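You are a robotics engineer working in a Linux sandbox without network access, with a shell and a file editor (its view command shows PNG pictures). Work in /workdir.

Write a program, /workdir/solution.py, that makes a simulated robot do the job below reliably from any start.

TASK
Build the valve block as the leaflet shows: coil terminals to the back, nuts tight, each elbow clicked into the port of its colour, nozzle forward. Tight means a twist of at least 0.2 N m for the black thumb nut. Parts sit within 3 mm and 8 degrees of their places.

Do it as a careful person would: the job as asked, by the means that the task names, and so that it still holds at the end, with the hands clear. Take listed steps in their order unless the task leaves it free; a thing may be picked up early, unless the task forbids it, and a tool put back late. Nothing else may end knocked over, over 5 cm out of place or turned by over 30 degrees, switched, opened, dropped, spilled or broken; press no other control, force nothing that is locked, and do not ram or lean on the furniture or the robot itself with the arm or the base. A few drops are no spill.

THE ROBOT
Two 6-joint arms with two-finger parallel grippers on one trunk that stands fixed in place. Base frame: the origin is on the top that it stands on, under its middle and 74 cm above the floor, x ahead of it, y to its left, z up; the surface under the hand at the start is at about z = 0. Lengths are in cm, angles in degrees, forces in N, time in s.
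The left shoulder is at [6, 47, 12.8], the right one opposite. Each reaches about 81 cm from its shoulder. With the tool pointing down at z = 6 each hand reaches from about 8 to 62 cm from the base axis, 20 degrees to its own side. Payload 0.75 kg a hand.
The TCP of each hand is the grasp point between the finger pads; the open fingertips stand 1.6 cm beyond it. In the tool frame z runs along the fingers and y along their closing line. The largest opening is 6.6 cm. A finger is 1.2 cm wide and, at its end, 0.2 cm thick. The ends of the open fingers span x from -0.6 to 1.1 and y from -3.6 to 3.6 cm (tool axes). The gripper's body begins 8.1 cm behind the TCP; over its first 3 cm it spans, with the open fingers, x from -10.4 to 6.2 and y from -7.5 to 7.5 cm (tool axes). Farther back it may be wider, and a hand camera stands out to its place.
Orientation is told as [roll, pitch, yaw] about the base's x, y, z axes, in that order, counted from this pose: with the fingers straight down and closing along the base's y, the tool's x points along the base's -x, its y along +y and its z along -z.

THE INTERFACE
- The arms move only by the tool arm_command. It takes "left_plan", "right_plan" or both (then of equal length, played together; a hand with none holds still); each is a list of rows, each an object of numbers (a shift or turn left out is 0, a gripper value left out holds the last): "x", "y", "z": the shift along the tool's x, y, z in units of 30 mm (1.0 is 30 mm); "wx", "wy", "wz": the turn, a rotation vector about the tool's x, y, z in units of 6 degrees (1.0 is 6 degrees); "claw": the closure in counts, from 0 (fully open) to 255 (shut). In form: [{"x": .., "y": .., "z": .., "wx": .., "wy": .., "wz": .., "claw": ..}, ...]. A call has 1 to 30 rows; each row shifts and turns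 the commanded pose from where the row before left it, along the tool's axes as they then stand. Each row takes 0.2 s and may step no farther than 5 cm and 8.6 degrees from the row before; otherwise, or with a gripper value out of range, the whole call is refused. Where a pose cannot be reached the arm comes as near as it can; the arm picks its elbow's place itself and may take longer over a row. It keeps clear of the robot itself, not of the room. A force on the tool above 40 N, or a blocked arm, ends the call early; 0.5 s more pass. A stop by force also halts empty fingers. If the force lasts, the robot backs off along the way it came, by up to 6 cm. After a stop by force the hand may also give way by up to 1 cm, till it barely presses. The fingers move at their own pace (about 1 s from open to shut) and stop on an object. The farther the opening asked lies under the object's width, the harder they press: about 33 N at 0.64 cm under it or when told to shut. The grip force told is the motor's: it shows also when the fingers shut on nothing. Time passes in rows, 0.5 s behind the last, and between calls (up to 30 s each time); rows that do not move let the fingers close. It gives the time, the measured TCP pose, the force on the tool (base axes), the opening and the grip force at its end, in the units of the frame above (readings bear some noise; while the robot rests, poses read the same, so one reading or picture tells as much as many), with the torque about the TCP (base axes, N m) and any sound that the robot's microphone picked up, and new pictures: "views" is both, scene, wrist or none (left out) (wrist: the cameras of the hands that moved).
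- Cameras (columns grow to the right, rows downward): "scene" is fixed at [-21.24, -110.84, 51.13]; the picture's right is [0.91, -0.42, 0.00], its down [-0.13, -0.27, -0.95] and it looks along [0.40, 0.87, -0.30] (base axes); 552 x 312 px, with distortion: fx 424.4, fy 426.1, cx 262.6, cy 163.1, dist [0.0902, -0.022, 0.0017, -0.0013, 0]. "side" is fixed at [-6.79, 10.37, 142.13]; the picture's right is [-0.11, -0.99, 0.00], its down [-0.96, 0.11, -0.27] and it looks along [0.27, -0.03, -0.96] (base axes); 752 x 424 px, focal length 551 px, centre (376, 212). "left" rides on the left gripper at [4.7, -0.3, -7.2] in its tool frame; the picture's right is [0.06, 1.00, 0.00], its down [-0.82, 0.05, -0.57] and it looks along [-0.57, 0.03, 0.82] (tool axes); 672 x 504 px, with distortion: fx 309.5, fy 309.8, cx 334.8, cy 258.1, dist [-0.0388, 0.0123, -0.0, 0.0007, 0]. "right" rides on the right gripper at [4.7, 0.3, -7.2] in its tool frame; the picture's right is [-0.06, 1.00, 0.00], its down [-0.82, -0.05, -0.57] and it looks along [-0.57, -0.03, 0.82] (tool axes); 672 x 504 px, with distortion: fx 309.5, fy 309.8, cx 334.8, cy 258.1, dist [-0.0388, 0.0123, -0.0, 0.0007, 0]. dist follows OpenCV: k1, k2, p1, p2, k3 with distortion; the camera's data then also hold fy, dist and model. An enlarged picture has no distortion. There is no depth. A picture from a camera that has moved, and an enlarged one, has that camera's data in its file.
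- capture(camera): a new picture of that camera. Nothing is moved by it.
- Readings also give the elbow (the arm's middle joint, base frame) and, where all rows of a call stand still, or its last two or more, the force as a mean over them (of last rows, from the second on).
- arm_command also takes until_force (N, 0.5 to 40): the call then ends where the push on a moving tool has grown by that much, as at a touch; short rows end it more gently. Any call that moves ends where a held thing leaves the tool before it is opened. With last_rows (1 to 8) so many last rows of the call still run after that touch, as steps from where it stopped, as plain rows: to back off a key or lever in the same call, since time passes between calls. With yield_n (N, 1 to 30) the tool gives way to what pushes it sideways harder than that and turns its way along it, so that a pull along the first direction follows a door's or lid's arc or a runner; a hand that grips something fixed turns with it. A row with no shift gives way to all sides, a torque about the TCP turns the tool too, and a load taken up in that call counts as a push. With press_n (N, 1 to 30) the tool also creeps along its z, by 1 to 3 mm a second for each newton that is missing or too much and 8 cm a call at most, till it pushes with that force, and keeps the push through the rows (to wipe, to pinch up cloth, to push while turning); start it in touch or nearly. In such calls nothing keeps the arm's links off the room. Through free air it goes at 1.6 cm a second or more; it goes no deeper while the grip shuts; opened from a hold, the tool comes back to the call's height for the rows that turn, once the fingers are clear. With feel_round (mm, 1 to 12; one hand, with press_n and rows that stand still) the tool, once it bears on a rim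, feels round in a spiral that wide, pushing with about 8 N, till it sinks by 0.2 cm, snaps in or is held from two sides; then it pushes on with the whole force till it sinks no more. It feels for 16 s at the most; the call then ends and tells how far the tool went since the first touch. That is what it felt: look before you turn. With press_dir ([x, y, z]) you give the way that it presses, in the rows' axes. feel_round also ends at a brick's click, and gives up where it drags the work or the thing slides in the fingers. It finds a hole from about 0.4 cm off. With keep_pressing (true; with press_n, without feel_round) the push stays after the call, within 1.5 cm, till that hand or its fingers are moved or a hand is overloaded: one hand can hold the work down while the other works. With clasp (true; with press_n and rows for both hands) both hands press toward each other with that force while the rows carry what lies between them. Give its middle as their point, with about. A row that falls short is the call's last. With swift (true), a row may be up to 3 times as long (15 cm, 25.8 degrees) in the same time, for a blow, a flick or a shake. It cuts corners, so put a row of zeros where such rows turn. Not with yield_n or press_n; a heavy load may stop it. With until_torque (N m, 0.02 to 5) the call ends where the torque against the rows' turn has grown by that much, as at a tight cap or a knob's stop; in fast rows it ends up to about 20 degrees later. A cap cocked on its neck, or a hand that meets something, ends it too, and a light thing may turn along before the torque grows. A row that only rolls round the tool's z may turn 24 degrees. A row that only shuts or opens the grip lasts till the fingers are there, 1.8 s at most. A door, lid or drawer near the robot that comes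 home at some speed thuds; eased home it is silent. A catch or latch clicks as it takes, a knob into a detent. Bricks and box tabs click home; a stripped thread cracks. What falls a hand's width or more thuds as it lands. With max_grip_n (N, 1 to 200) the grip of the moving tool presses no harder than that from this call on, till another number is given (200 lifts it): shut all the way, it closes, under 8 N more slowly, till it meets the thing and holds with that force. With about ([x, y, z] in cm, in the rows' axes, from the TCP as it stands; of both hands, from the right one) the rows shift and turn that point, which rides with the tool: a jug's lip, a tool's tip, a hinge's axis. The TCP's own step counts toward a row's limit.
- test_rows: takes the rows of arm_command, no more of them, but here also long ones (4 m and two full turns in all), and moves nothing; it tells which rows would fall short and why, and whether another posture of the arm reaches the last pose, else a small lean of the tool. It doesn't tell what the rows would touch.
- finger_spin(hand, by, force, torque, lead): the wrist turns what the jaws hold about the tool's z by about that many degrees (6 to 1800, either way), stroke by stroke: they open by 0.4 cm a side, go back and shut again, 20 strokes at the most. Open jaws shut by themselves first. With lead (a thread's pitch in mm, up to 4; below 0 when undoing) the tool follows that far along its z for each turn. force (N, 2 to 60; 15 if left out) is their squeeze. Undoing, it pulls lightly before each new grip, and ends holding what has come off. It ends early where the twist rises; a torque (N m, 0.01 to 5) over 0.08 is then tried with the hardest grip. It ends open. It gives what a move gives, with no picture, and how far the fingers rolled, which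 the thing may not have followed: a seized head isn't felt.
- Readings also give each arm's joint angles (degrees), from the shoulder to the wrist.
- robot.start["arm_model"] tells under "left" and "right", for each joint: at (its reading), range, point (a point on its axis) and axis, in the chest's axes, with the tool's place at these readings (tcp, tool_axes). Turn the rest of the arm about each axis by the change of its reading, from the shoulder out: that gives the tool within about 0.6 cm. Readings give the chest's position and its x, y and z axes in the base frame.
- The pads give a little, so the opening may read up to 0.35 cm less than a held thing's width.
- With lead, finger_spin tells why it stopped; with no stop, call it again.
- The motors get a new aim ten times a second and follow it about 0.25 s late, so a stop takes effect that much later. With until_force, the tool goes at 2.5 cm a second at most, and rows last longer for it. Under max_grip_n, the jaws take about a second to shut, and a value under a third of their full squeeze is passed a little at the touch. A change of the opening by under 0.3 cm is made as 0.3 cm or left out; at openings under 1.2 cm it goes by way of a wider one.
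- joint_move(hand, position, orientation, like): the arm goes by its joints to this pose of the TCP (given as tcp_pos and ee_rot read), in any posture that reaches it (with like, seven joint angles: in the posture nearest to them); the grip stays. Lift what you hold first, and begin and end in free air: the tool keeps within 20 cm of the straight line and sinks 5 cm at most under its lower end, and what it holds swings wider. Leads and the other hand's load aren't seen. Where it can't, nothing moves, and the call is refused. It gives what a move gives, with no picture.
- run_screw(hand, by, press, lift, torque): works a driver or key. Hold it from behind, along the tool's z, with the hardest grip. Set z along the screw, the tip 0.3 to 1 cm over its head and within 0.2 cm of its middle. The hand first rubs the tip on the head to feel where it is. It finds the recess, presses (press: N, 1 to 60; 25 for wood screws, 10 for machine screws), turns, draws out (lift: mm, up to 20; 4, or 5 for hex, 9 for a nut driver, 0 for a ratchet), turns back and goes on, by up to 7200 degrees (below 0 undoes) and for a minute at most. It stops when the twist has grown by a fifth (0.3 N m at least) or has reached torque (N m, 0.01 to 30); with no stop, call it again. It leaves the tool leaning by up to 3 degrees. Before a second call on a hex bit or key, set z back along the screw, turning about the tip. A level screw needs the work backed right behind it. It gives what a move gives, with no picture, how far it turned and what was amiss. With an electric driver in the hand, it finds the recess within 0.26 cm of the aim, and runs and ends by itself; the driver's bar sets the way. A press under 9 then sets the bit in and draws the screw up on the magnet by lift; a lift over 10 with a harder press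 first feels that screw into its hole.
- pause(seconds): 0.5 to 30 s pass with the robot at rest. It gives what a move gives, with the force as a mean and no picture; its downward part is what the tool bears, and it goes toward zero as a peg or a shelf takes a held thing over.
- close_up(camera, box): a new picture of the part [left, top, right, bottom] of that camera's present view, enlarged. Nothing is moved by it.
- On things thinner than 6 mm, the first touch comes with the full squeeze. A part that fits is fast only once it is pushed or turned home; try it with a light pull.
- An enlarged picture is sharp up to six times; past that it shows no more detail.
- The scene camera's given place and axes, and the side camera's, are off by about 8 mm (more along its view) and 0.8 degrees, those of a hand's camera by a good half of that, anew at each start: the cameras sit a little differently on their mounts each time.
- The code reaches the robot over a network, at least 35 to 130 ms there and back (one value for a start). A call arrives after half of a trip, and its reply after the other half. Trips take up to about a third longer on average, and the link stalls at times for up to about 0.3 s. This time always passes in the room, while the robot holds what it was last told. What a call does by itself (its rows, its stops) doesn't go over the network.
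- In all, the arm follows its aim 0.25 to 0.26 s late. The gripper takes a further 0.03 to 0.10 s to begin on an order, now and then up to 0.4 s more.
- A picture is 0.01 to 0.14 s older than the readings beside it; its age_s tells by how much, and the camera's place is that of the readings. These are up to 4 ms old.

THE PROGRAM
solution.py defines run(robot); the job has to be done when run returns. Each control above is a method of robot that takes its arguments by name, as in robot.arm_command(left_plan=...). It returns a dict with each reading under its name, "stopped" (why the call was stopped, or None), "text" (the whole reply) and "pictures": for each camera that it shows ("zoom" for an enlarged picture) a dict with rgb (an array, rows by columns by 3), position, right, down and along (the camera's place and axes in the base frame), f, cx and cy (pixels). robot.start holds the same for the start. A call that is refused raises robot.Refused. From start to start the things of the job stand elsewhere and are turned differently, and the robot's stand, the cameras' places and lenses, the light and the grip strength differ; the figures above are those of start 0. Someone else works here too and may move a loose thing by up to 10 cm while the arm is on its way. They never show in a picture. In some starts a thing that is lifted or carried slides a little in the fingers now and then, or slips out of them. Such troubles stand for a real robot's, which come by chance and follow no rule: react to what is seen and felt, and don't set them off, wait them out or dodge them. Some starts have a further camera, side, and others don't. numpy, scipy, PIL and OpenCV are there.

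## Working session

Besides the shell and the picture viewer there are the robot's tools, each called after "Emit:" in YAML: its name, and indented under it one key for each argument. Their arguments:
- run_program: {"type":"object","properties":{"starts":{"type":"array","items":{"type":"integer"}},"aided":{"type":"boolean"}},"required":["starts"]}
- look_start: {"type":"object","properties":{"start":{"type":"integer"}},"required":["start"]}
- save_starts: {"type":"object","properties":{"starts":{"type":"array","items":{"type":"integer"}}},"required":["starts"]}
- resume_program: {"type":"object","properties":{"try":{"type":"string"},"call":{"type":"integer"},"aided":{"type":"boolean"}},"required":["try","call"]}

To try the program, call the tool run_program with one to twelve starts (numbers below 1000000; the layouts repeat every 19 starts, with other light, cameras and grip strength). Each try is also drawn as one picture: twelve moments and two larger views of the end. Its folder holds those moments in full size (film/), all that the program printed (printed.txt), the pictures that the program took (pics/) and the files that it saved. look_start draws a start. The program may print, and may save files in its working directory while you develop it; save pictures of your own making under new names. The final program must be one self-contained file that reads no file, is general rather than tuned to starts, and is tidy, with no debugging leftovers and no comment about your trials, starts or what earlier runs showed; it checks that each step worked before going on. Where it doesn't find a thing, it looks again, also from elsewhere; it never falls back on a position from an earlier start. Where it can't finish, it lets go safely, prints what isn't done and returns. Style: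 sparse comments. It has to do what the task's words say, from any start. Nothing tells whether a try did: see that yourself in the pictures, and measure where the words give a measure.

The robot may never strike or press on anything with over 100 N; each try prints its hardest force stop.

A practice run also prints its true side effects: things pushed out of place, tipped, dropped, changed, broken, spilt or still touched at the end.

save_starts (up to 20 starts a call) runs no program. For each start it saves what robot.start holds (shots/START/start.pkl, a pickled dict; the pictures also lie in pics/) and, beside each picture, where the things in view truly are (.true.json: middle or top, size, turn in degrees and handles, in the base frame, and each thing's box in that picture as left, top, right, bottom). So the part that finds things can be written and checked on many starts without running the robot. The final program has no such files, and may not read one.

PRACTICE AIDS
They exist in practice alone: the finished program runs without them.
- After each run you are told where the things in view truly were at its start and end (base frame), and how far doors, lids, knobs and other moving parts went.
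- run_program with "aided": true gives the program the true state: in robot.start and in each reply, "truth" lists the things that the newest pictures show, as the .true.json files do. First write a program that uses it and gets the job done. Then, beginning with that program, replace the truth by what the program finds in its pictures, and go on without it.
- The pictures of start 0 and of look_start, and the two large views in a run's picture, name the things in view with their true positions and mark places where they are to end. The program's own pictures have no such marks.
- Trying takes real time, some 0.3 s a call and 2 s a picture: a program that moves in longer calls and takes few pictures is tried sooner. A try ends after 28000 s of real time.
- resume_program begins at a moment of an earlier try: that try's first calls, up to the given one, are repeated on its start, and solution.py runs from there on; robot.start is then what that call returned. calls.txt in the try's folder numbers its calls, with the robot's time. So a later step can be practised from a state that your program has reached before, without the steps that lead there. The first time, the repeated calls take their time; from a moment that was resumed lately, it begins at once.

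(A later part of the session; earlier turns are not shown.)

```bash
cd /workdir; cat $(ls -d runs/* | tail -1)/printed.txt
```

```text
['Refused', 'start']
start 0.0 [31.08, 17.06, 26.66] [0.9, 0.7, -0.3] [-0.6, 0.2, 0.0] [50.1, 7.6, 0.0, 73.2, 0.0, 100.4, 49.8] 6.61 None
zero 0.8 [31.05, 17.1, 26.67] [0.9, 0.8, -0.2] [-1.4, 2.1, -1.8] [50.1, 7.6, 0.0, 73.1, 0.0, 100.6, 49.8] 6.61 None
t: 0.8
left_tcp_pos: [31.05, 17.1, 26.67]
left_ee_rot: [0.9, 0.8, -0.2]
left_force: [-1.4, 2.1, -1.8]
left_mean force: [-1.49, 1.54, -1.27]
left_moment: [-0.04, -0.06, 0.01]
left_opening: 6.61
left_grip_force: 0.0
left_joint angles: [50.1, 7.6, 0.0, 73.1, 0.0, 100.6, 49.8]
left_elbow: [12.28, 39.39, 41.78]
right_tcp_pos: [33.01, -12.53, 26.68]
right_ee_rot: [-0.8, 0.4, 0.3]
right_force: [3.6, 3.7, 3.0]
right_mean force: [2.28, 2.96, 2.51]
right_moment: [0.01, 0.06, 0.01]
right_opening: 6.61
right_grip_force: 0.2
right_joint angles: [52.0, 18.1, 0.0, 58.1, -0.2, 104.8, 51.7]
right_elbow: [15.19, -35.2, 39.5]
left joints allow a turn about the tool's z of: [220.0, -120.0]
chest position: [-0.01, -0.0, 12.8]
chest axes: [[1.0, 0.0, 0.0], [0.0, 1.0, 0.0], [0.0, 0.0, 1.0]]
dict_keys(['stopped', 'text', 't', 'left_tcp_pos', 'left_ee_rot', 'left_force', 'left_mean force', 'left_moment', 'left_opening', 'left_grip_force', 'left_joint angles', 'left_elbow', 'right_tcp_pos', 'right_ee_rot', 'right_force', 'right_mean force', 'right_moment', 'right_opening', 'right_grip_force', 'right_joint angles', 'right_elbow', "left joints allow a turn about the tool's z of", 'chest position', 'chest axes', 'pictures'])
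zero 1.6 [31.06, 17.1, 26.67] [0.9, 0.8, -0.2] [-2.3, 2.1, -2.4] [50.1, 7.6, 0.0, 73.1, 0.0, 100.6, 49.8] 6.61 None
zero 2.4 [31.06, 17.1, 26.68] [0.9, 0.8, -0.2] [-1.3, 1.2, -2.5] [50.1, 7.6, 0.0, 73.1, 0.0, 100.6, 49.8] 6.61 None
down12 3.8 [30.99, 17.23, 15.23] [0.5, 0.4, -0.1] [-0.4, 0.6, 1.4] [50.0, 7.5, 0.0, 95.2, 0.0, 78.0, 49.8] 6.61 None
zero 4.5 [30.97, 17.21, 15.09] [0.4, 0.4, -0.1] [0.5, 0.2, 1.9] [50.0, 7.5, 0.0, 95.4, 0.0, 77.7, 49.8] 6.61 None
zero 5.3 [30.96, 17.21, 15.07] [0.5, 0.4, -0.1] [0.8, -0.4, 1.9] [50.0, 7.5, 0.0, 95.4, 0.0, 77.7, 49.8] 6.61 None
x1 6.1 [30.96, 17.26, 14.99] [0.5, 0.4, -0.1] [0.7, -0.9, 1.8] [50.0, 7.6, 0.0, 95.5, 0.0, 77.6, 49.8] 6.61 None
x1 6.9 [30.95, 17.27, 14.97] [0.6, 0.5, -0.1] [0.7, -1.4, 2.1] [50.0, 7.6, 0.0, 95.6, 0.0, 77.6, 49.8] 6.61 None
x1 7.7 [30.93, 17.28, 14.95] [0.6, 0.5, -0.1] [0.5, -1.1, 1.8] [50.0, 7.6, 0.0, 95.6, 0.0, 77.6, 49.8] 6.61 None
x1 8.5 [30.83, 17.33, 14.85] [0.7, 0.6, -0.2] [2.5, -1.9, 1.0] [50.1, 7.6, 0.0, 95.8, 0.0, 77.6, 49.8] 6.61 None
x1 9.3 [30.74, 17.27, 14.75] [0.8, 0.6, -0.2] [2.9, -1.2, 1.7] [50.2, 7.6, 0.0, 96.0, 0.0, 77.4, 49.9] 6.61 None
x1 10.1 [30.66, 17.27, 14.7] [0.8, 0.7, -0.2] [2.0, -1.6, 0.7] [50.3, 7.6, 0.0, 96.1, 0.0, 77.4, 50.0] 6.61 None
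x-1 10.8 [30.65, 17.27, 14.69] [0.8, 0.7, -0.2] [1.2, -1.6, 0.2] [50.3, 7.6, 0.0, 96.1, 0.0, 77.4, 50.0] 6.61 None
x-1 11.6 [30.65, 17.27, 14.69] [0.8, 0.7, -0.2] [0.3, 0.2, 0.2] [50.3, 7.6, 0.0, 96.1, 0.0, 77.4, 50.0] 6.61 None
x-1 12.4 [30.64, 17.28, 14.69] [0.8, 0.7, -0.2] [-0.6, 1.8, -0.2] [50.3, 7.6, 0.0, 96.1, 0.0, 77.4, 50.0] 6.61 None
x-1 13.2 [30.64, 17.27, 14.69] [0.8, 0.7, -0.2] [0.7, 0.7, 0.1] [50.3, 7.6, 0.0, 96.1, 0.0, 77.4, 50.0] 6.61 None
x-1 14.0 [30.63, 17.29, 14.69] [0.9, 0.7, -0.2] [-3.4, 1.8, -1.2] [50.3, 7.6, 0.0, 96.1, 0.0, 77.5, 50.0] 6.61 None
x-1 14.8 [30.65, 17.28, 14.69] [0.9, 0.7, -0.2] [-3.4, 3.5, -1.3] [50.3, 7.6, 0.0, 96.0, 0.0, 77.5, 50.0] 6.61 None
x-1 15.6 [30.73, 17.2, 14.69] [0.9, 0.8, -0.3] [-4.2, 2.7, -1.6] [50.3, 7.8, 0.0, 95.8, 0.0, 77.6, 50.0] 6.61 None
x-1 16.4 [30.74, 17.2, 14.7] [0.9, 0.7, -0.3] [-3.9, 3.2, -1.5] [50.3, 7.8, 0.0, 95.8, 0.0, 77.6, 50.0] 6.61 None
x-1 17.1 [30.88, 17.22, 14.69] [0.9, 0.8, -0.3] [-3.3, 3.4, -1.1] [50.1, 8.0, 0.0, 95.6, 0.0, 77.7, 49.8] 6.61 None
x-1 17.9 [30.99, 17.26, 14.67] [0.9, 0.8, -0.3] [-3.4, 3.3, -1.6] [49.9, 8.1, 0.0, 95.4, 0.0, 77.7, 49.6] 6.61 None
x-1 18.7 [31.06, 17.2, 14.77] [0.9, 0.8, -0.3] [-3.1, 2.5, -1.7] [49.9, 8.2, 0.0, 95.1, 0.0, 77.9, 49.6] 6.61 None
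x-1 19.5 [31.2, 17.24, 14.77] [0.9, 0.8, -0.3] [-3.6, 4.1, -1.0] [49.8, 8.3, 0.0, 95.0, 0.0, 78.0, 49.4] 6.61 None
x1 20.3 [31.21, 17.23, 14.77] [0.9, 0.8, -0.3] [-2.3, 2.0, -0.3] [49.8, 8.3, 0.0, 94.9, 0.0, 78.0, 49.4] 6.61 None
x1 21.1 [31.22, 17.23, 14.78] [0.9, 0.8, -0.3] [-3.1, 1.4, 0.1] [49.7, 8.3, 0.0, 94.9, 0.0, 78.0, 49.4] 6.61 None
x1 21.9 [31.22, 17.23, 14.78] [0.9, 0.8, -0.3] [-0.4, -0.8, 0.7] [49.7, 8.3, 0.0, 94.9, 0.0, 78.0, 49.4] 6.61 None
x1 22.6 [31.22, 17.23, 14.78] [0.9, 0.8, -0.3] [1.7, -1.2, 0.7] [49.7, 8.3, 0.0, 94.9, 0.0, 78.0, 49.4] 6.61 None
x1 23.4 [31.21, 17.24, 14.75] [0.9, 0.8, -0.3] [2.6, -2.5, -0.2] [49.8, 8.3, 0.0, 95.0, 0.0, 77.9, 49.4] 6.61 None
x1 24.2 [31.13, 17.31, 14.58] [1.0, 0.9, -0.3] [3.0, -2.8, 1.2] [49.8, 8.3, 0.0, 95.3, 0.0, 77.8, 49.4] 6.61 None
y1 25.1 [31.11, 17.32, 14.53] [1.0, 0.9, -0.3] [3.6, -3.1, 0.6] [49.8, 8.3, 0.0, 95.4, 0.0, 77.7, 49.4] 6.61 None
y1 25.9 [31.08, 17.33, 14.52] [1.1, 0.9, -0.3] [3.5, -3.4, 1.3] [49.8, 8.3, 0.0, 95.5, 0.0, 77.7, 49.4] 6.61 None
y1 26.7 [31.04, 17.4, 14.38] [1.2, 1.0, -0.3] [4.3, -4.2, 0.7] [49.8, 8.3, 0.0, 95.7, 0.0, 77.6, 49.4] 6.61 None
y1 27.5 [30.97, 17.48, 14.42] [1.2, 1.0, -0.3] [3.0, -3.6, -0.2] [49.8, 8.1, 0.0, 96.0, 0.0, 77.5, 49.4] 6.61 None
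y1 28.3 [30.92, 17.54, 14.39] [1.2, 1.1, -0.3] [3.0, -4.7, -0.1] [49.8, 8.0, 0.0, 96.2, 0.0, 77.5, 49.4] 6.61 None
y1 29.0 [30.92, 17.55, 14.39] [1.2, 1.1, -0.3] [2.1, -3.0, 0.3] [49.8, 7.9, 0.0, 96.2, 0.0, 77.5, 49.4] 6.61 None
y-1 29.8 [30.92, 17.56, 14.39] [1.2, 1.0, -0.3] [2.2, -3.3, 0.8] [49.8, 7.9, 0.0, 96.3, 0.0, 77.5, 49.4] 6.61 None
y-1 30.6 [30.92, 17.57, 14.39] [1.2, 1.0, -0.3] [1.5, -2.3, -1.0] [49.7, 7.9, 0.0, 96.3, 0.0, 77.5, 49.4] 6.61 None
y-1 31.4 [30.92, 17.57, 14.4] [1.2, 1.0, -0.3] [-0.8, -0.2, -0.8] [49.7, 7.9, 0.0, 96.3, 0.0, 77.5, 49.4] 6.61 None
y-1 32.2 [30.93, 17.56, 14.41] [1.2, 1.0, -0.3] [0.2, 0.6, -0.9] [49.7, 7.9, 0.0, 96.3, 0.0, 77.5, 49.4] 6.61 None
y-1 33.0 [30.93, 17.56, 14.42] [1.2, 1.0, -0.3] [-2.1, 1.5, -1.7] [49.8, 7.9, 0.0, 96.2, 0.0, 77.5, 49.4] 6.61 None
y-1 33.8 [30.96, 17.5, 14.57] [1.1, 0.9, -0.3] [-2.1, 3.0, -2.3] [49.8, 7.9, 0.0, 96.0, 0.0, 77.6, 49.4] 6.61 None
y-1 34.5 [31.02, 17.41, 14.74] [0.9, 0.8, -0.2] [-2.3, 3.3, -1.9] [49.8, 7.9, 0.0, 95.6, 0.0, 77.8, 49.5] 6.61 None
y-1 35.3 [30.99, 17.33, 14.74] [0.9, 0.8, -0.2] [-2.1, 3.5, -0.8] [49.9, 7.9, 0.0, 95.5, 0.0, 77.8, 49.6] 6.61 None
y-1 36.1 [30.95, 17.26, 14.74] [0.9, 0.8, -0.2] [-2.2, 3.6, -1.3] [50.0, 8.0, 0.0, 95.5, 0.0, 77.8, 49.7] 6.61 None
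y-1 36.9 [30.98, 17.16, 14.71] [0.9, 0.8, -0.2] [-3.2, 4.1, -1.7] [50.0, 8.2, 0.0, 95.2, 0.0, 77.8, 49.8] 6.61 None
y-1 37.7 [30.99, 17.03, 14.7] [0.9, 0.8, -0.2] [-2.7, 3.7, -1.7] [50.2, 8.4, 0.0, 94.9, 0.0, 77.9, 49.9] 6.61 None
y-1 38.5 [31.0, 17.0, 14.71] [0.9, 0.8, -0.2] [-3.2, 3.0, -2.0] [50.2, 8.5, 0.0, 94.9, 0.0, 77.9, 49.9] 6.61 None
y1 39.2 [30.99, 16.98, 14.72] [0.9, 0.8, -0.2] [-1.1, 1.7, -0.5] [50.2, 8.5, 0.0, 94.9, 0.0, 77.9, 49.9] 6.61 None
y1 40.0 [30.99, 16.98, 14.72] [0.9, 0.8, -0.2] [1.1, 0.3, 0.1] [50.2, 8.5, 0.0, 94.9, 0.0, 77.9, 49.9] 6.61 None
y1 40.9 [31.01, 16.95, 14.72] [0.9, 0.8, -0.2] [2.7, -1.5, 0.9] [50.2, 8.5, 0.0, 94.9, 0.0, 77.9, 49.9] 6.61 None
y1 41.6 [31.01, 16.96, 14.71] [0.9, 0.8, -0.2] [0.9, -1.1, 1.2] [50.2, 8.5, 0.0, 94.9, 0.0, 77.9, 49.9] 6.61 None
y1 42.4 [31.01, 16.96, 14.69] [0.9, 0.8, -0.2] [2.5, -2.1, 1.3] [50.2, 8.5, 0.0, 94.9, 0.0, 77.8, 49.9] 6.61 None
y1 43.2 [30.94, 17.04, 14.55] [1.0, 0.9, -0.2] [1.8, -2.2, 0.6] [50.2, 8.5, 0.0, 95.2, 0.0, 77.7, 49.9] 6.61 None
z1 44.0 [30.93, 17.05, 14.51] [1.0, 0.9, -0.2] [2.8, -3.6, 0.7] [50.2, 8.4, 0.0, 95.3, 0.0, 77.6, 49.9] 6.61 None
z1 44.8 [30.94, 17.06, 14.42] [1.0, 0.8, -0.2] [2.8, -3.4, 0.5] [50.2, 8.4, 0.0, 95.5, 0.0, 77.4, 49.9] 6.61 None
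z1 45.6 [30.91, 17.08, 14.34] [1.0, 0.8, -0.2] [2.1, -2.7, 0.5] [50.2, 8.4, 0.0, 95.7, 0.0, 77.2, 49.9] 6.61 None
z1 46.4 [30.94, 17.05, 14.33] [0.9, 0.7, -0.2] [0.3, -1.8, 1.7] [50.2, 8.4, 0.0, 95.7, 0.0, 77.1, 49.9] 6.61 None
z1 47.1 [30.98, 17.02, 14.32] [0.8, 0.7, -0.2] [1.5, -2.8, 0.7] [50.2, 8.4, 0.0, 95.7, 0.0, 76.9, 49.9] 6.61 None
z1 47.9 [30.94, 17.06, 14.18] [0.8, 0.7, -0.2] [0.2, -1.5, 1.5] [50.2, 8.4, 0.0, 96.0, 0.0, 76.7, 49.9] 6.61 None
z-1 48.7 [30.95, 17.06, 14.18] [0.8, 0.7, -0.2] [1.8, -2.4, 0.4] [50.2, 8.4, 0.0, 96.0, 0.0, 76.7, 49.9] 6.61 None
z-1 49.5 [30.94, 17.06, 14.17] [0.8, 0.7, -0.2] [1.3, -2.1, 0.5] [50.2, 8.4, 0.0, 96.0, 0.0, 76.7, 49.9] 6.61 None
z-1 50.3 [30.89, 17.13, 14.14] [1.0, 0.9, -0.2] [-0.8, -1.3, -1.3] [50.2, 8.4, 0.0, 96.0, 0.0, 76.9, 49.9] 6.61 None
z-1 51.1 [30.85, 17.17, 14.15] [1.1, 1.0, -0.2] [0.4, -1.4, -0.9] [50.2, 8.4, 0.0, 96.0, 0.0, 77.1, 49.9] 6.61 None
z-1 51.9 [30.8, 17.25, 14.16] [1.3, 1.1, -0.2] [-0.7, 0.3, -2.1] [50.2, 8.4, 0.0, 96.0, 0.0, 77.3, 49.9] 6.61 None
z-1 52.7 [30.79, 17.25, 14.26] [1.4, 1.2, -0.2] [-1.8, 1.1, -1.9] [50.2, 8.4, 0.0, 95.9, 0.0, 77.6, 49.9] 6.61 None
z-1 53.4 [30.78, 17.28, 14.28] [1.4, 1.2, -0.2] [-0.6, 0.6, -1.9] [50.2, 8.4, 0.0, 95.8, 0.0, 77.7, 49.9] 6.61 None
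z-1 54.2 [30.73, 17.33, 14.31] [1.6, 1.3, -0.2] [-1.1, -0.7, -2.1] [50.2, 8.4, 0.0, 95.8, 0.0, 77.9, 49.9] 6.61 None
z-1 55.0 [30.73, 17.33, 14.32] [1.6, 1.3, -0.2] [-0.6, 1.0, -2.1] [50.2, 8.4, 0.0, 95.8, 0.0, 77.9, 49.9] 6.61 None
z-1 55.8 [30.71, 17.37, 14.43] [1.7, 1.4, -0.2] [0.7, 0.7, -1.8] [50.2, 8.4, 0.0, 95.6, 0.0, 78.3, 49.9] 6.61 None
z-1 56.6 [30.76, 17.3, 14.6] [1.6, 1.4, -0.2] [-0.3, 0.3, -2.0] [50.2, 8.3, 0.0, 95.3, 0.0, 78.5, 49.9] 6.61 None
z-1 57.4 [30.76, 17.31, 14.63] [1.7, 1.4, -0.2] [-0.8, 0.2, -2.1] [50.2, 8.3, 0.0, 95.3, 0.0, 78.6, 49.9] 6.61 None
z1 58.1 [30.76, 17.31, 14.65] [1.6, 1.4, -0.2] [0.4, -0.9, -1.3] [50.2, 8.3, 0.0, 95.2, 0.0, 78.6, 49.9] 6.61 None
z1 58.9 [30.82, 17.25, 14.64] [1.4, 1.2, -0.2] [1.1, -0.8, -1.5] [50.2, 8.3, 0.0, 95.2, 0.0, 78.4, 49.9] 6.61 None
z1 59.7 [30.83, 17.25, 14.65] [1.4, 1.2, -0.2] [0.5, -1.3, -1.3] [50.2, 8.3, 0.0, 95.2, 0.0, 78.4, 49.9] 6.61 None
z1 60.5 [30.89, 17.16, 14.68] [1.2, 1.0, -0.2] [1.9, -2.5, -0.2] [50.2, 8.3, 0.0, 95.2, 0.0, 78.0, 49.9] 6.61 None
z1 61.3 [30.93, 17.12, 14.67] [1.0, 0.9, -0.2] [1.9, -2.7, 1.2] [50.1, 8.3, 0.0, 95.2, 0.0, 77.9, 49.9] 6.61 None
z1 62.1 [30.92, 17.12, 14.57] [1.0, 0.8, -0.2] [2.9, -2.9, 0.6] [50.1, 8.3, 0.0, 95.4, 0.0, 77.6, 49.9] 6.61 None
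wx1 62.9 [30.88, 17.08, 14.36] [0.7, 0.8, -0.1] [3.2, -4.9, 0.1] [50.1, 8.3, 0.0, 95.8, 0.2, 77.0, 49.9] 6.61 None
wx1 63.6 [30.86, 17.0, 14.29] [0.4, 0.9, -0.1] [3.6, -5.1, 0.6] [50.1, 8.2, 0.0, 95.9, 0.5, 76.7, 49.9] 6.61 None
wx1 64.4 [30.78, 16.97, 14.34] [0.0, 0.9, -0.2] [3.5, -4.5, -0.2] [50.1, 8.0, 0.0, 96.2, 0.7, 76.4, 49.7] 6.61 None
wx1 65.3 [30.83, 16.96, 14.33] [-0.6, 0.9, -0.4] [2.8, -3.4, 0.2] [49.9, 7.8, 0.0, 96.6, 1.1, 75.8, 49.1] 6.61 None
wx-1 66.1 [30.92, 17.01, 14.29] [-0.6, 0.9, -0.4] [3.0, -3.7, -0.9] [49.7, 7.8, 0.0, 96.7, 1.1, 75.7, 49.0] 6.61 None
wx-1 66.9 [30.81, 17.34, 14.3] [0.2, 1.2, -0.5] [-1.3, 1.3, -1.1] [49.7, 7.8, 0.0, 96.7, 0.8, 76.6, 49.0] 6.61 None
wx-1 67.7 [30.9, 17.45, 14.43] [0.6, 1.0, -0.1] [-1.7, 3.1, -1.1] [49.7, 7.8, 0.0, 96.4, 0.4, 77.0, 49.5] 6.61 None
wx-1 68.5 [30.95, 17.43, 14.49] [0.6, 0.9, -0.1] [-0.3, 1.3, -0.7] [49.7, 7.8, 0.0, 96.3, 0.3, 77.0, 49.5] 6.61 None
wx-1 69.3 [30.97, 17.48, 14.7] [1.0, 0.8, 0.0] [-2.8, 3.5, -1.1] [49.8, 7.8, 0.0, 95.8, 0.0, 77.7, 49.8] 6.61 None
wx-1 70.0 [30.98, 17.56, 14.69] [1.6, 0.8, 0.0] [-3.1, 4.3, -0.9] [49.9, 8.0, 0.0, 95.6, -0.4, 78.2, 49.9] 6.61 None
wx-1 70.8 [30.89, 17.48, 14.7] [2.2, 0.7, -0.3] [-3.4, 4.1, -1.5] [50.3, 8.2, 0.0, 95.3, -0.8, 78.7, 50.1] 6.61 None
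wx-1 71.6 [30.9, 17.52, 14.7] [2.5, 0.7, -0.2] [-3.2, 4.4, -1.3] [50.4, 8.3, 0.0, 95.1, -1.1, 79.0, 50.3] 6.61 None
wx1 72.4 [30.9, 17.51, 14.71] [2.5, 0.7, -0.2] [-2.0, 4.2, -1.2] [50.4, 8.4, 0.0, 95.1, -1.1, 79.0, 50.3] 6.61 None
wx1 73.2 [30.98, 17.33, 14.69] [2.0, 0.5, -0.2] [-0.7, 0.2, -0.2] [50.4, 8.4, 0.0, 95.1, -0.9, 78.5, 50.3] 6.61 None
wx1 74.0 [30.92, 17.24, 14.68] [1.7, 0.7, -0.1] [0.7, 0.5, -0.6] [50.4, 8.4, 0.0, 95.1, -0.5, 78.4, 50.3] 6.61 None
wx1 74.8 [30.97, 17.04, 14.66] [1.2, 0.4, -0.1] [1.7, -2.5, 2.2] [50.4, 8.4, 0.0, 95.1, -0.4, 77.7, 50.3] 6.61 None
wy1 75.7 [30.8, 17.02, 14.47] [0.9, 1.1, -0.2] [1.3, -1.7, 0.4] [50.2, 8.3, 0.0, 95.5, 0.3, 77.5, 49.9] 6.61 None
wy1 76.5 [30.73, 17.14, 14.47] [0.9, 1.6, -0.3] [-1.6, 1.0, -1.1] [50.0, 8.3, 0.0, 95.5, 0.7, 77.9, 49.5] 6.61 None
wy1 77.2 [30.64, 17.22, 14.51] [0.9, 2.1, -0.3] [-2.9, 2.7, -0.7] [49.9, 8.3, 0.0, 95.5, 1.1, 78.3, 49.2] 6.61 None
wy1 78.0 [30.6, 17.29, 14.69] [0.8, 2.8, -0.4] [-3.5, 2.8, -0.8] [49.6, 8.3, 0.0, 95.1, 1.6, 79.0, 48.8] 6.61 None
wy-1 78.8 [30.7, 17.22, 14.66] [0.7, 2.5, -0.4] [-0.7, 1.3, -1.2] [49.5, 8.4, 0.0, 95.1, 1.5, 78.7, 48.7] 6.61 None
wy-1 79.6 [30.87, 17.32, 14.65] [0.9, 2.1, -0.5] [-0.2, 0.9, 0.0] [49.5, 8.4, 0.0, 95.1, 1.0, 78.6, 48.7] 6.61 None
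wy-1 80.6 [31.1, 17.23, 14.65] [0.9, 1.1, 0.1] [1.4, -1.9, 0.9] [49.7, 8.4, 0.0, 95.1, 0.3, 77.9, 49.7] 6.61 None
wy-1 81.3 [31.16, 17.19, 14.56] [0.7, 0.9, 0.1] [2.6, -3.0, 0.9] [49.7, 8.4, 0.0, 95.3, 0.3, 77.5, 49.7] 6.61 None
wy-1 82.2 [31.23, 17.3, 14.46] [1.1, 0.5, -0.1] [3.2, -2.8, 0.4] [49.8, 8.4, 0.0, 95.5, -0.3, 77.4, 49.7] 6.61 None
wy-1 83.0 [31.18, 17.21, 14.38] [1.0, 0.1, 0.0] [3.5, -3.7, -0.2] [50.1, 8.3, 0.0, 95.8, -0.6, 76.8, 50.2] 6.61 None
wy-1 84.0 [31.18, 17.23, 14.33] [0.9, -0.4, -0.2] [3.6, -3.9, 0.4] [50.2, 8.0, 0.0, 96.2, -0.9, 76.3, 50.2] 6.61 None
wy-1 84.8 [31.24, 17.24, 14.36] [0.9, -0.7, -0.1] [4.0, -4.0, 0.6] [50.3, 8.0, 0.0, 96.2, -1.2, 76.1, 50.5] 6.61 None
wy1 85.6 [31.12, 17.34, 14.34] [1.2, -0.5, -0.1] [-0.5, -0.4, -1.0] [50.3, 7.9, 0.0, 96.3, -1.2, 76.4, 50.5] 6.61 None
wy1 86.4 [30.98, 17.32, 14.35] [1.2, -0.1, 0.0] [0.1, 0.2, -1.3] [50.3, 7.9, 0.0, 96.3, -0.8, 76.6, 50.5] 6.61 None
wy1 87.2 [30.87, 17.29, 14.33] [1.1, 0.3, -0.3] [-1.5, 1.1, -2.0] [50.3, 7.9, 0.0, 96.3, -0.5, 76.9, 50.1] 6.61 None
wy1 87.9 [30.69, 17.27, 14.36] [1.1, 0.8, -0.3] [-2.4, 1.9, -2.2] [50.3, 7.9, 0.0, 96.3, 0.0, 77.1, 50.0] 6.61 None
wz1 88.7 [30.73, 17.27, 14.41] [1.1, 0.7, -0.6] [-2.0, 2.2, -1.2] [50.3, 7.9, 0.0, 96.2, -0.1, 77.2, 49.7] 6.61 None
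wz1 89.5 [30.72, 17.29, 14.54] [1.2, 0.8, -0.9] [-2.7, 4.5, -0.5] [50.3, 7.9, 0.0, 95.9, -0.1, 77.6, 49.4] 6.61 None
wz1 90.3 [30.74, 17.21, 14.52] [1.0, 0.8, -1.6] [-2.7, 1.1, -0.9] [50.3, 7.9, 0.0, 95.9, 0.0, 77.4, 48.6] 6.61 None
wz1 91.2 [30.77, 17.22, 14.53] [1.0, 0.8, -2.0] [-0.6, 0.1, 0.4] [50.3, 7.9, 0.0, 95.9, -0.1, 77.4, 48.3] 6.61 None
wz-1 91.9 [30.74, 17.26, 14.59] [1.1, 0.8, -2.0] [-3.3, 2.8, -0.7] [50.3, 7.9, 0.0, 95.8, -0.1, 77.7, 48.3] 6.61 None
wz-1 92.7 [30.79, 17.25, 14.6] [1.1, 0.7, -1.8] [-0.1, 1.8, 0.0] [50.3, 7.9, 0.0, 95.8, -0.2, 77.6, 48.5] 6.61 None
wz-1 93.5 [30.7, 17.15, 14.61] [0.8, 1.0, -1.5] [-0.8, 0.8, -0.6] [50.3, 7.9, 0.0, 95.8, 0.2, 77.6, 48.7] 6.61 None
wz-1 94.3 [30.78, 17.11, 14.6] [0.7, 0.8, -1.1] [0.0, -0.8, 0.2] [50.3, 7.9, 0.0, 95.8, 0.2, 77.4, 49.1] 6.61 None
wz-1 95.1 [30.75, 17.15, 14.6] [0.8, 0.9, -0.5] [-0.8, 1.3, -0.6] [50.3, 7.9, 0.0, 95.8, 0.2, 77.5, 49.6] 6.61 None
wz-1 95.9 [30.81, 17.11, 14.6] [0.7, 0.7, 0.1] [0.4, 0.0, 0.7] [50.3, 7.9, 0.0, 95.8, 0.1, 77.3, 50.3] 6.61 None
wz-1 96.6 [30.79, 17.15, 14.61] [0.8, 0.8, 0.5] [-0.5, 0.4, -0.7] [50.3, 7.9, 0.0, 95.8, 0.1, 77.4, 50.7] 6.61 None
wz-1 97.4 [30.73, 17.22, 14.61] [0.9, 0.9, 0.9] [-2.0, 1.8, -1.4] [50.3, 7.9, 0.0, 95.8, 0.1, 77.6, 51.1] 6.61 None
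wz1 98.2 [30.73, 17.22, 14.62] [1.0, 0.9, 0.9] [-2.0, 1.9, -1.0] [50.3, 7.9, 0.0, 95.7, 0.1, 77.6, 51.1] 6.61 None
wz1 99.0 [30.81, 17.16, 14.63] [0.9, 0.7, 0.9] [0.0, 0.0, -0.5] [50.3, 7.9, 0.0, 95.7, 0.0, 77.5, 51.1] 6.61 None
wz1 99.8 [30.78, 17.21, 14.63] [1.0, 0.8, 0.5] [-1.6, 1.1, -0.7] [50.2, 7.9, 0.0, 95.7, 0.0, 77.6, 50.7] 6.61 None
wz1 100.6 [30.84, 17.18, 14.63] [0.9, 0.7, 0.0] [-1.5, 0.6, -0.5] [50.2, 7.9, 0.0, 95.7, 0.0, 77.5, 50.2] 6.61 None
50 101.5 5.31 0.0
100 102.5 4.0 0.0
150 103.5 2.7 0.1
200 104.5 1.39 0.0
220 105.7 0.99 0.1
230 107.0 0.61 0.0
240 108.2 0.38 0.1
255 109.5 0.0 25.9
200 110.5 1.39 0.1
100 111.7 4.0 0.0
0 113.0 6.61 0.1
{'stopped': None, 'text': 'left hand would fall short: row 1, 2, 3 (row 1: the arm is stretched; short by 7.3 cm and 0.0 degrees; no clear posture reaches the last pose from here)', 'left hand would fall short': 'row 1, 2, 3 (row 1: the arm is stretched; short by 7.3 cm and 0.0 degrees; no clear posture reaches the last pose from here)', 'pictures': {}}
t: 114.6
left_tcp_pos: [29.83, 19.87, 14.09]
left_ee_rot: [1.4, -0.3, 59.3]
left_force: [3.8, -2.8, 0.0]
left_moment: [0.03, 0.06, -0.03]
left_opening: 6.61
left_grip_force: 0.0
left_joint angles: [48.6, 3.5, 0.0, 102.6, 0.2, 75.3, 107.8]
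left_elbow: [11.24, 41.2, 42.41]
right_tcp_pos: [32.95, -12.63, 26.65]
right_ee_rot: [-0.9, 0.4, 0.2]
right_force: [0.4, 0.1, 0.7]
right_moment: [0.0, 0.0, 0.01]
right_opening: 6.61
right_grip_force: 0.0
right_joint angles: [52.0, 17.8, 0.0, 58.5, -0.3, 104.7, 51.7]
right_elbow: [15.1, -35.32, 39.5]
chest position: [-0.01, -0.0, 12.8]
chest axes: [[1.0, 0.0, 0.0], [0.0, 1.0, 0.0], [0.0, 0.0, 1.0]]
zero 115.4 [29.82, 19.88, 14.1] [1.4, -0.3, 59.5] [3.3, -3.8, 0.5] [48.6, 3.5, 0.0, 102.6, 0.2, 75.3, 108.0] 6.61 None
t: 116.9
left_tcp_pos: [29.82, 19.89, 14.1]
left_ee_rot: [1.4, -0.3, 59.5]
left_force: [3.4, -3.2, 0.2]
left_mean force: [3.17, -3.74, 0.41]
left_moment: [0.03, 0.07, -0.06]
left_opening: 6.61
left_grip_force: 0.1
left_joint angles: [48.6, 3.5, 0.0, 102.6, 0.2, 75.3, 108.0]
left_elbow: [11.08, 41.2, 42.4]
right_tcp_pos: [32.95, -12.63, 26.65]
right_ee_rot: [-0.9, 0.4, 0.2]
right_force: [0.3, 0.6, 0.8]
right_mean force: [0.22, -0.15, -0.05]
right_moment: [-0.01, 0.0, -0.01]
right_opening: 6.61
right_grip_force: 0.0
right_joint angles: [52.0, 17.8, 0.0, 58.5, -0.3, 104.7, 51.7]
right_elbow: [15.1, -35.32, 39.5]
chest position: [-0.01, -0.0, 12.8]
chest axes: [[1.0, 0.0, 0.0], [0.0, 1.0, 0.0], [0.0, 0.0, 1.0]]
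```

```bash
mkdir -p /workdir/dev; cd /workdir/dev; cat > kin.py <<'E'
import numpy as np, cv2, pickle
from scipy.spatial.transform import Rotation as Rot
DOWN=np.diag([-1.,1,-1])
def rot(v): return Rot.from_rotvec(np.asarray(v,float)).as_matrix()
def rotvec(R): return Rot.from_matrix(R).as_rotvec()
def rx(d): return rot([np.radians(d),0,0])
def ry(d): return rot([0,np.radians(d),0])
def rz(d): return rot([0,0,np.radians(d)])
def frame(p=(0,0,0),R=np.eye(3)):
    T=np.eye(4);T[:3,:3]=R;T[:3,3]=p;return T
def inv(T): return frame(-T[:3,:3].T@T[:3,3],T[:3,:3].T)
def at(T,P): return np.asarray(P,float)@T[:3,:3].T+T[:3,3]
def rpose(r,h): return frame(r[h+'_tcp_pos'],Rot.from_euler('xyz',r[h+'_ee_rot'],degrees=True).as_matrix()@DOWN)
USE=[0,1,3,4,5,6]
class Kin:
    def __init__(s,start,h):
        m=start['arm_model'][h]
        s.q0=np.array(m['at'])[USE]; s.pt=np.array(m['point'])[USE]+start['chest position']
        a=np.array(m['axis'])[USE]; s.ax=a/np.linalg.norm(a,axis=1)[:,None]
        s.T0=frame(np.array(m['tcp'])+start['chest position'],Rot.from_matrix(np.array(m['tool_axes']).T).as_matrix())
        s.lim=np.array(m['range'])[USE]
    def fk(s,q,jac=False):
        T=np.eye(4);P=[];A=[]
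        for i in range(6):
            P.append(at(T,s.pt[i]));A.append(T[:3,:3]@s.ax[i])
            R=rot(s.ax[i]*np.radians(q[i]-s.q0[i]));T=T@frame(s.pt[i]-R@s.pt[i],R)
        T=T@s.T0
        if not jac: return T
        A=np.array(A)
        return T,np.radians(np.hstack([np.cross(A,T[:3,3]-np.array(P)),A]).T)
    def ik(s,T,q):
        q=np.array(q,float)
        for _ in range(40):
            F,J=s.fk(q,True);e=np.r_[T[:3,3]-F[:3,3],rotvec(T[:3,:3]@F[:3,:3].T)]
            if np.abs(e).max()<1e-5:break
            d=np.linalg.solve(J,e);q+=d*min(1,20/np.abs(d).max())
        return q
class Arm:
    def __init__(s,robot,h):
        s.robot=robot;s.h=h;s.k=Kin(robot.start,h);s.r=robot.start;s.cmd=rpose(s.r,h)
    @property
    def T(s): return rpose(s.r,s.h)
    @property
    def q(s): return s.k.ik(s.T,np.array(s.r[s.h+'_joint angles'])[USE])
    def rows(s,Ts,claw=None):
        out=[]
        for T in Ts:
            D=inv(s.cmd)@T;w=np.degrees(rotvec(D[:3,:3]))/6;p=D[:3,3]/3
            out.append(dict(x=p[0],y=p[1],z=p[2],wx=w[0],wy=w[1],wz=w[2]));s.cmd=T
            if claw is not None: out[-1]['claw']=claw
        return [{k:float(v) for k,v in o.items()} for o in out]
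    def play(s,Ts,claw=None,**kw):
        R=s.rows(Ts,claw)
        for i in range(0,len(R),30):
            s.r=s.robot.arm_command(**{s.h+'_plan':R[i:i+30]},**kw)
        return s.r
    def line(s,T,A=None,step=3.,turn=7.):
        A=s.cmd if A is None else A
        w=rotvec(T[:3,:3]@A[:3,:3].T);d=T[:3,3]-A[:3,3]
        n=int(max(1,np.ceil(np.linalg.norm(d)/step),np.ceil(np.degrees(np.linalg.norm(w))/turn)))
        return [frame(A[:3,3]+d*i/n,rot(w*i/n)@A[:3,:3]) for i in range(1,n+1)]
    def go(s,T,**kw): return s.play(s.line(T),**kw)
    def grip(s,w,**kw): return s.play([s.cmd],claw=float(np.clip(255*(1-w/6.62),0,255)),**kw)
def tool(p,yaw=0,pitch=0,roll=0): return frame(p,rz(yaw)@ry(pitch)@rx(roll)@DOWN)
E
cat > e1.py <<'E'
def run(robot):
    a=Arm(robot,'left');rng=np.random.default_rng(0);log=[]
    for c in ([30,5,10],[42,-5,12],[15,25,8]):
        a.go(tool([*c[:2],16]));a.go(tool(c));q0=a.k.ik(tool(c),a.q)
        for st in ('plain','d8','d14','d14b','d24'):
            for i in range(8):
                qt=q0+rng.normal(size=6)*[.4,.4,.5,.5,.5,.5]
                amp=np.array([.4,.6,.9,.6,.6,.6])
                n={'plain':0,'d8':8,'d14':14,'d14b':7,'d24':24}[st]
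                Ts=[a.k.fk(qt+amp*(-1)**j*(1-j/n)) for j in range(n) for _ in range(2 if st=='d14b' else 1)]+[a.k.fk(qt)]
                a.play(Ts);log.append((c,st,qt,a.q,a.T,a.cmd,a.r['left_force']))
        for j in range(6):
            for v in [0,.3,.6,.9,1.2,1.5,1.2,.9,.6,.3,0,-.3,-.6,-.9,-1.2,-1.5,-1.2,-.9,-.6,-.3,0]:
                qt=q0.copy();qt[j]+=v;a.play([a.k.fk(qt)]);log.append((c,j,qt,a.q,a.T,a.cmd,a.r['left_force']))
    pickle.dump(log,open('log.pkl','wb'))
E
cat kin.py e1.py > ../solution.py
```

```text
(no output)
```

Emit:
run_program:
  starts: [0]

```text
start 0: the program crashed; ended at 233 s after 171 calls; force stops 0; side effects: none; picture: runs/004_start0/film.png
truly, at the start (base frame, cm): valve plunger middle [29.2, 14.9, 1.4], turned 38.0 degrees; valve coil middle [49.2, -6.2, 1.4], turned -152.0 degrees; valve plunger middle [48.5, 14.1, 1.4], turned -91.0 degrees; valve coil middle [55.4, 30.0, 1.4], turned 125.0 degrees; valve plunger middle [29.8, 37.2, 1.4], turned -23.0 degrees; valve coil middle [35.8, 22.6, 1.4], turned -157.0 degrees; valve plunger middle [17.1, 24.6, 1.4], turned 27.0 degrees; valve coil middle [38.7, 38.6, 1.4], turned -12.0 degrees; clamp bar middle [30.1, -8.4, 0.5], turned -101.0 degrees; red hose elbow middle [62.5, -23.8, 0.8], turned 105.0 degrees; yellow hose elbow middle [57.6, -23.6, 0.8], turned 4.0 degrees; green hose elbow middle [49.3, -12.8, 0.8], turned -136.0 degrees; blue hose elbow middle [53.6, -31.9, 0.8], turned -179.0 degrees; black thumb nut middle [49.4, 7.1, 0.8], turned -166.0 degrees; black thumb nut middle [40.1, -23.9, 0.8], turned -166.0 degrees; air manifold middle [41.4, 0.0, 4.6], turned -90.0 degrees
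truly, at the end (base frame, cm): valve plunger middle [29.2, 14.9, 1.4], turned 38.0 degrees; valve coil middle [49.2, -6.2, 1.4], turned -152.0 degrees; valve plunger middle [48.5, 14.1, 1.4], turned -91.0 degrees; valve coil middle [55.4, 30.0, 1.4], turned 125.0 degrees; valve plunger middle [29.8, 37.2, 1.4], turned -23.0 degrees; valve coil middle [35.8, 22.6, 1.4], turned -157.0 degrees; valve plunger middle [17.1, 24.6, 1.4], turned 27.0 degrees; valve coil middle [38.7, 38.6, 1.4], turned -12.0 degrees; clamp bar middle [30.1, -8.4, 0.5], turned -101.0 degrees; red hose elbow middle [62.5, -23.8, 0.8], turned 105.0 degrees; yellow hose elbow middle [57.6, -23.6, 0.8], turned 4.0 degrees; green hose elbow middle [49.3, -12.8, 0.8], turned -136.0 degrees; blue hose elbow middle [53.6, -31.9, 0.8], turned -179.0 degrees; black thumb nut middle [49.4, 7.1, 0.8], turned -166.0 degrees; black thumb nut middle [40.1, -23.9, 0.8], turned -166.0 degrees; air manifold middle [41.4, 0.0, 4.6], turned -90.0 degrees
Traceback (most recent call last):
  File "solution.py", line 75, in run
    a.play(Ts);log.append((c,st,qt,a.q,a.T,a.cmd,a.r['left_force']))
    ~~~~~~^^^^
  File "solution.py", line 55, in play
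    s.r=s.robot.arm_command(**{s.h+'_plan':R[i:i+30]},**kw)
        ~~~~~~~~~~~~~~~~~~~^^^^^^^^^^^^^^^^^^^^^^^^^^^^^^^^
Refused: row 1 steps farther than a row can; nothing moved
```

```bash
cd /workdir; R=$(ls -d runs/* | tail -1); ls $R; python3 - <<E
import pickle,numpy as np,glob
np.set_printoptions(precision=2,suppress=True,linewidth=200)
L=pickle.load(open(glob.glob('$R/**/log.pkl',recursive=True)[0],'rb'))
for c in ([30,5,10],[42,-5,12],[15,25,8]):
  for st in ('plain','d8','d14','d14b','d24'):
    e=np.array([l[3]-l[2] for l in L if l[0]==c and l[1]==st]);p=np.array([(l[4]-l[5])[:3,3] for l in L if l[0]==c and l[1]==st])
    print(c,st,e.mean(0),e.std(0),p.mean(0),p.std(0))
  for j in range(6):
    print(j,np.array([(l[3]-l[2])[j] for l in L if l[0]==c and l[1]==j]))
E
```

```text
calls.txt
film
film.png
pics
printed.txt
solution.pyTraceback (most recent call last):
  File "<stdin>", line 3, in <module>
IndexError: list index out of range
```

```bash
cd /workdir/dev; sed -i 's/(\[30,5,10\],\[42,-5,12\],\[15,25,8\])/([30,5,10],[41,3,12],[15,25,8])/; s/a.go(tool(\[\*c\[:2\],16\]))/a.go(tool([*c[:2],13]))/' e1.py; cat kin.py e1.py > ../solution.py
```

```text
(no output)
```

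Emit:
run_program:
  starts: [0]

```text
start 0: the program ran to its end; ended at 694 s after 504 calls; force stops 0; side effects: none; picture: runs/005_start0/film.png
truly, at the start (base frame, cm): valve plunger middle [29.2, 14.9, 1.4], turned 38.0 degrees; valve coil middle [49.2, -6.2, 1.4], turned -152.0 degrees; valve plunger middle [48.5, 14.1, 1.4], turned -91.0 degrees; valve coil middle [55.4, 30.0, 1.4], turned 125.0 degrees; valve plunger middle [29.8, 37.2, 1.4], turned -23.0 degrees; valve coil middle [35.8, 22.6, 1.4], turned -157.0 degrees; valve plunger middle [17.1, 24.6, 1.4], turned 27.0 degrees; valve coil middle [38.7, 38.6, 1.4], turned -12.0 degrees; clamp bar middle [30.1, -8.4, 0.5], turned -101.0 degrees; red hose elbow middle [62.5, -23.8, 0.8], turned 105.0 degrees; yellow hose elbow middle [57.6, -23.6, 0.8], turned 4.0 degrees; green hose elbow middle [49.3, -12.8, 0.8], turned -136.0 degrees; blue hose elbow middle [53.6, -31.9, 0.8], turned -179.0 degrees; black thumb nut middle [49.4, 7.1, 0.8], turned -166.0 degrees; black thumb nut middle [40.1, -23.9, 0.8], turned -166.0 degrees; air manifold middle [41.4, 0.0, 4.6], turned -90.0 degrees
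truly, at the end (base frame, cm): valve plunger middle [29.2, 14.9, 1.4], turned 38.0 degrees; valve coil middle [49.2, -6.2, 1.4], turned -152.0 degrees; valve plunger middle [48.5, 14.1, 1.4], turned -91.0 degrees; valve coil middle [55.4, 30.0, 1.4], turned 125.0 degrees; valve plunger middle [29.8, 37.2, 1.4], turned -23.0 degrees; valve coil middle [35.8, 22.6, 1.4], turned -157.0 degrees; valve plunger middle [17.1, 24.6, 1.4], turned 27.0 degrees; valve coil middle [38.7, 38.6, 1.4], turned -12.0 degrees; clamp bar middle [30.1, -8.4, 0.5], turned -101.0 degrees; red hose elbow middle [62.5, -23.8, 0.8], turned 105.0 degrees; yellow hose elbow middle [57.6, -23.6, 0.8], turned 4.0 degrees; green hose elbow middle [49.3, -12.8, 0.8], turned -136.0 degrees; blue hose elbow middle [53.6, -31.9, 0.8], turned -179.0 degrees; black thumb nut middle [49.4, 7.1, 0.8], turned -166.0 degrees; black thumb nut middle [40.1, -23.9, 0.8], turned -166.0 degrees; air manifold middle [41.4, 0.0, 4.6], turned -90.0 degrees
```

```bash
cd /workdir; R=$(ls -d runs/* | tail -1); ls $R; python3 - <<E
import pickle,numpy as np,glob
np.set_printoptions(precision=2,suppress=True,linewidth=200)
L=pickle.load(open(glob.glob('$R/**/log.pkl',recursive=True)[0],'rb'))
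for c in ([30,5,10],[41,3,12],[15,25,8]):
  for st in ('plain','d8','d14','d14b','d24'):
    e=np.array([l[3]-l[2] for l in L if l[0]==c and l[1]==st]);p=np.array([(l[4]-l[5])[:3,3] for l in L if l[0]==c and l[1]==st])
    print(c,st,e.mean(0),e.std(0),p.mean(0),p.std(0))
  for j in range(6):
    print(j,np.array([(l[3]-l[2])[j] for l in L if l[0]==c and l[1]==j]))
E
```

```text
calls.txt
film
film.png
log.pkl
pics
printed.txt
solution.py
[30, 5, 10] plain [-0.15  0.21 -0.1  -0.23 -0.11 -0.08] [0.23 0.23 0.24 0.1  0.2  0.14] [ 0.21  0.04 -0.13] [0.19 0.12 0.25]
[30, 5, 10] d8 [ 0.01  0.39 -0.12 -0.21  0.04  0.1 ] [0.2  0.32 0.12 0.12 0.22 0.11] [ 0.07  0.02 -0.27] [0.11 0.11 0.27]
[30, 5, 10] d14 [-0.05  0.44 -0.08 -0.09  0.14  0.06] [0.14 0.32 0.08 0.08 0.15 0.07] [ 0.04  0.06 -0.33] [0.11 0.08 0.27]
[30, 5, 10] d14b [-0.06  0.34 -0.09 -0.07  0.21 -0.01] [0.07 0.16 0.13 0.11 0.15 0.09] [ 0.04  0.08 -0.24] [0.06 0.07 0.13]
[30, 5, 10] d24 [-0.07  0.53 -0.12 -0.03  0.23 -0.12] [0.12 0.2  0.2  0.07 0.24 0.06] [ 0.03  0.08 -0.39] [0.1  0.09 0.23]
0 [-0.45 -0.44 -0.44 -0.39 -0.33 -0.36 -0.05  0.27  0.45  0.16  0.24  0.16  0.33  0.12  0.34  0.19 -0.16 -0.43 -0.39 -0.44 -0.46]
1 [ 0.26 -0.02 -0.19 -0.35 -0.42 -0.07  0.28  0.56  0.87  1.18  1.38  1.41  1.37  1.31  0.94  1.23  0.97  0.6   0.28 -0.03 -0.29]
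2 [-0.04 -0.26 -0.64 -0.69 -0.49 -0.21  0.02  0.11  0.03  0.21  0.12  0.3   0.17  0.21  0.29 -0.03 -0.25 -0.55 -0.65 -0.6  -0.8 ]
3 [-0.11 -0.43 -0.31 -0.06 -0.36 -0.34 -0.04  0.26  0.09  0.39 -0.13  0.21  0.51  0.04  0.28  0.19 -0.12 -0.03 -0.33 -0.44 -0.34]
4 [ 0.44  0.06  0.5   0.21  0.36  0.06  0.36  0.57  0.55  0.31  0.59  0.42  0.2   0.42  0.24  0.55  0.25  0.16  0.16 -0.04  0.12]
5 [-0.12 -0.42 -0.16 -0.4  -0.41 -0.56 -0.24  0.08  0.05  0.36  0.61 -0.06  0.24  0.51  0.59  0.24 -0.16 -0.34 -0.54 -0.59 -0.88]
[41, 3, 12] plain [-0.06  0.82 -0.82  0.24  0.59  0.07] [0.35 0.6  0.4  0.2  0.28 0.13] [-0.01 -0.02 -0.38] [0.28 0.2  0.44]
[41, 3, 12] d8 [-0.09  1.43 -1.8   0.12  1.01 -0.04] [0.2  0.33 0.51 0.13 0.29 0.1 ] [ 0.11 -0.07 -0.47] [0.15 0.16 0.38]
[41, 3, 12] d14 [-0.16  1.17 -1.25  0.1   0.86 -0.05] [0.13 0.24 0.53 0.08 0.4  0.11] [ 0.11  0.06 -0.5 ] [0.1  0.09 0.31]
[41, 3, 12] d14b [-0.14  1.71 -1.82  0.16  1.11 -0.09] [0.06 0.3  0.4  0.06 0.31 0.11] [ 0.12 -0.02 -0.74] [0.07 0.05 0.31]
[41, 3, 12] d24 [-0.15  1.52 -1.36  0.14  0.64 -0.03] [0.16 0.12 0.54 0.04 0.34 0.07] [ 0.16 -0.03 -0.8 ] [0.15 0.1  0.28]
0 [-0.22 -0.51 -0.42 -0.39 -0.48 -0.49 -0.18  0.15  0.3   0.15  0.22  0.21  0.24  0.19  0.22  0.06 -0.24 -0.51 -0.61 -0.43 -0.35]
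1 [1.8  1.33 1.17 1.41 1.19 0.87 1.31 1.69 1.95 2.09 2.45 2.75 2.6  2.08 2.28 2.14 1.63 1.38 1.17 0.99 1.  ]
2 [-1.91 -2.03 -1.97 -2.04 -1.76 -1.98 -2.88 -2.14 -2.31 -1.63 -1.99 -1.83 -2.66 -1.96 -2.95 -1.74 -2.68 -2.36 -3.11 -2.18 -2.29]
3 [ 0.18 -0.12  0.11 -0.01  0.19 -0.02  0.22  0.24  0.45  0.46  0.46  0.48  0.42  0.35  0.37  0.4   0.07 -0.05 -0.22 -0.19  0.05]
4 [0.86 1.61 1.46 1.51 1.42 0.89 1.67 1.45 1.7  0.65 1.38 1.15 1.94 0.64 1.47 1.01 0.52 1.45 0.63 0.31 0.56]
5 [ 0.15 -0.15 -0.36 -0.57 -0.68 -0.27  0.03  0.33  0.48  0.64  0.35  0.66  0.26  0.46  0.61  0.35  0.04 -0.25 -0.44 -0.73 -0.35]
[15, 25, 8] plain [-0.1   0.52 -0.12 -0.27 -0.63  0.19] [0.34 0.3  0.4  0.12 0.1  0.15] [ 0.21 -0.19 -0.16] [0.14 0.24 0.15]
[15, 25, 8] d8 [ 0.    0.38  0.1  -0.18 -0.63  0.18] [0.18 0.1  0.2  0.1  0.07 0.13] [ 0.1 -0.1 -0.2] [0.06 0.14 0.09]
[15, 25, 8] d14 [ 0.11  0.22  0.09 -0.33 -0.44  0.27] [0.13 0.09 0.07 0.07 0.11 0.12] [ 0.08 -0.05 -0.13] [0.07 0.05 0.04]
[15, 25, 8] d14b [ 0.14  0.41  0.01 -0.23 -0.54  0.35] [0.14 0.12 0.11 0.09 0.1  0.19] [ 0.06 -0.13 -0.18] [0.07 0.05 0.06]
[15, 25, 8] d24 [ 0.15  0.43  0.09 -0.25 -0.63  0.43] [0.09 0.1  0.06 0.13 0.08 0.2 ] [ 0.06 -0.12 -0.22] [0.05 0.04 0.02]
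0 [ 0.06 -0.13 -0.19  0.06  0.17 -0.22  0.09  0.5   0.74  0.46  0.72  0.81  0.47  0.47  0.58  0.67  0.25 -0.05 -0.29  0.09 -0.06]
1 [ 0.4   0.04  0.31  0.02 -0.14  0.02  0.41  0.74  1.    0.65  0.83  0.83  0.95  0.73  1.01  0.98  0.62  0.34  0.01  0.01  0.28]
2 [ 0.14 -0.13 -0.18 -0.24 -0.28 -0.22  0.16  0.42  0.33  0.33  0.29  0.26  0.42  0.44  0.35  0.14 -0.23 -0.14 -0.37 -0.4  -0.38]
3 [-0.41 -0.71 -0.19 -0.42 -0.77 -0.4   0.01 -0.32  0.09 -0.39  0.02  0.06 -0.31 -0.01  0.18 -0.15 -0.45 -0.75 -0.55 -0.22 -0.41]
4 [-0.72 -1.02 -0.78 -1.08 -0.76 -1.06 -0.78 -0.48 -0.83 -0.53 -0.82 -0.52 -0.64 -0.34 -0.5  -0.57 -0.77 -1.07 -0.53 -0.83 -1.02]
5 [ 0.64  0.34  0.25  0.15 -0.06  0.37  0.65  0.54  0.78  0.75  0.65  0.9   1.22  1.43  0.67  0.86  0.56  0.26  0.71  0.31  0.11]
```

```bash
cd /workdir/dev; cat > e2.py <<'E'
def run(robot):
    L=Arm(robot,'left');R=Arm(robot,'right');log=[]
    def snap(a,tag,zs=(1,),c=(336,252)):
        a.play([a.cmd]*2)
        for z in zs:
            r=robot.close_up(camera=a.h,box=[c[0]-336/z,c[1]-252/z,c[0]+336/z,c[1]+252/z]) if z>1 else robot.capture(camera=a.h)
            log.append(dict(tag=tag,h=a.h,z=z,T=a.T,q=a.q,cmd=a.cmd,pic=list(r['pictures'].values())[0],r={k:v for k,v in a.r.items() if k not in('pictures','text')}))
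    R.go(tool([30,-35,22]))
    for h,a,sg in (('left',L,1),('right',R,-1)):
        a.go(tool([25,0,22]));snap(a,'hi',(1,2),(336,200))
        for y in (-9,-4,4,9):
            a.go(tool([29,y,12]));snap(a,'lo',(1,2),(336,200))
        for yaw in (-90,-45,45,90):
            a.go(tool([31,0,14],yaw));snap(a,'yaw',(1,2),(336,200))
        for p,r_ in ((-25,0),(20,0),(0,25),(0,-25)):
            a.go(tool([29,0,14],0,p,r_));snap(a,'tilt',(1,2),(336,200))
        a.go(tool([25,0,22]))
        a.go(tool([30,35*sg,22]))
    pickle.dump(log,open('log.pkl','wb'))
E
cat kin.py e2.py > ../solution.py
```

```text
(no output)
```

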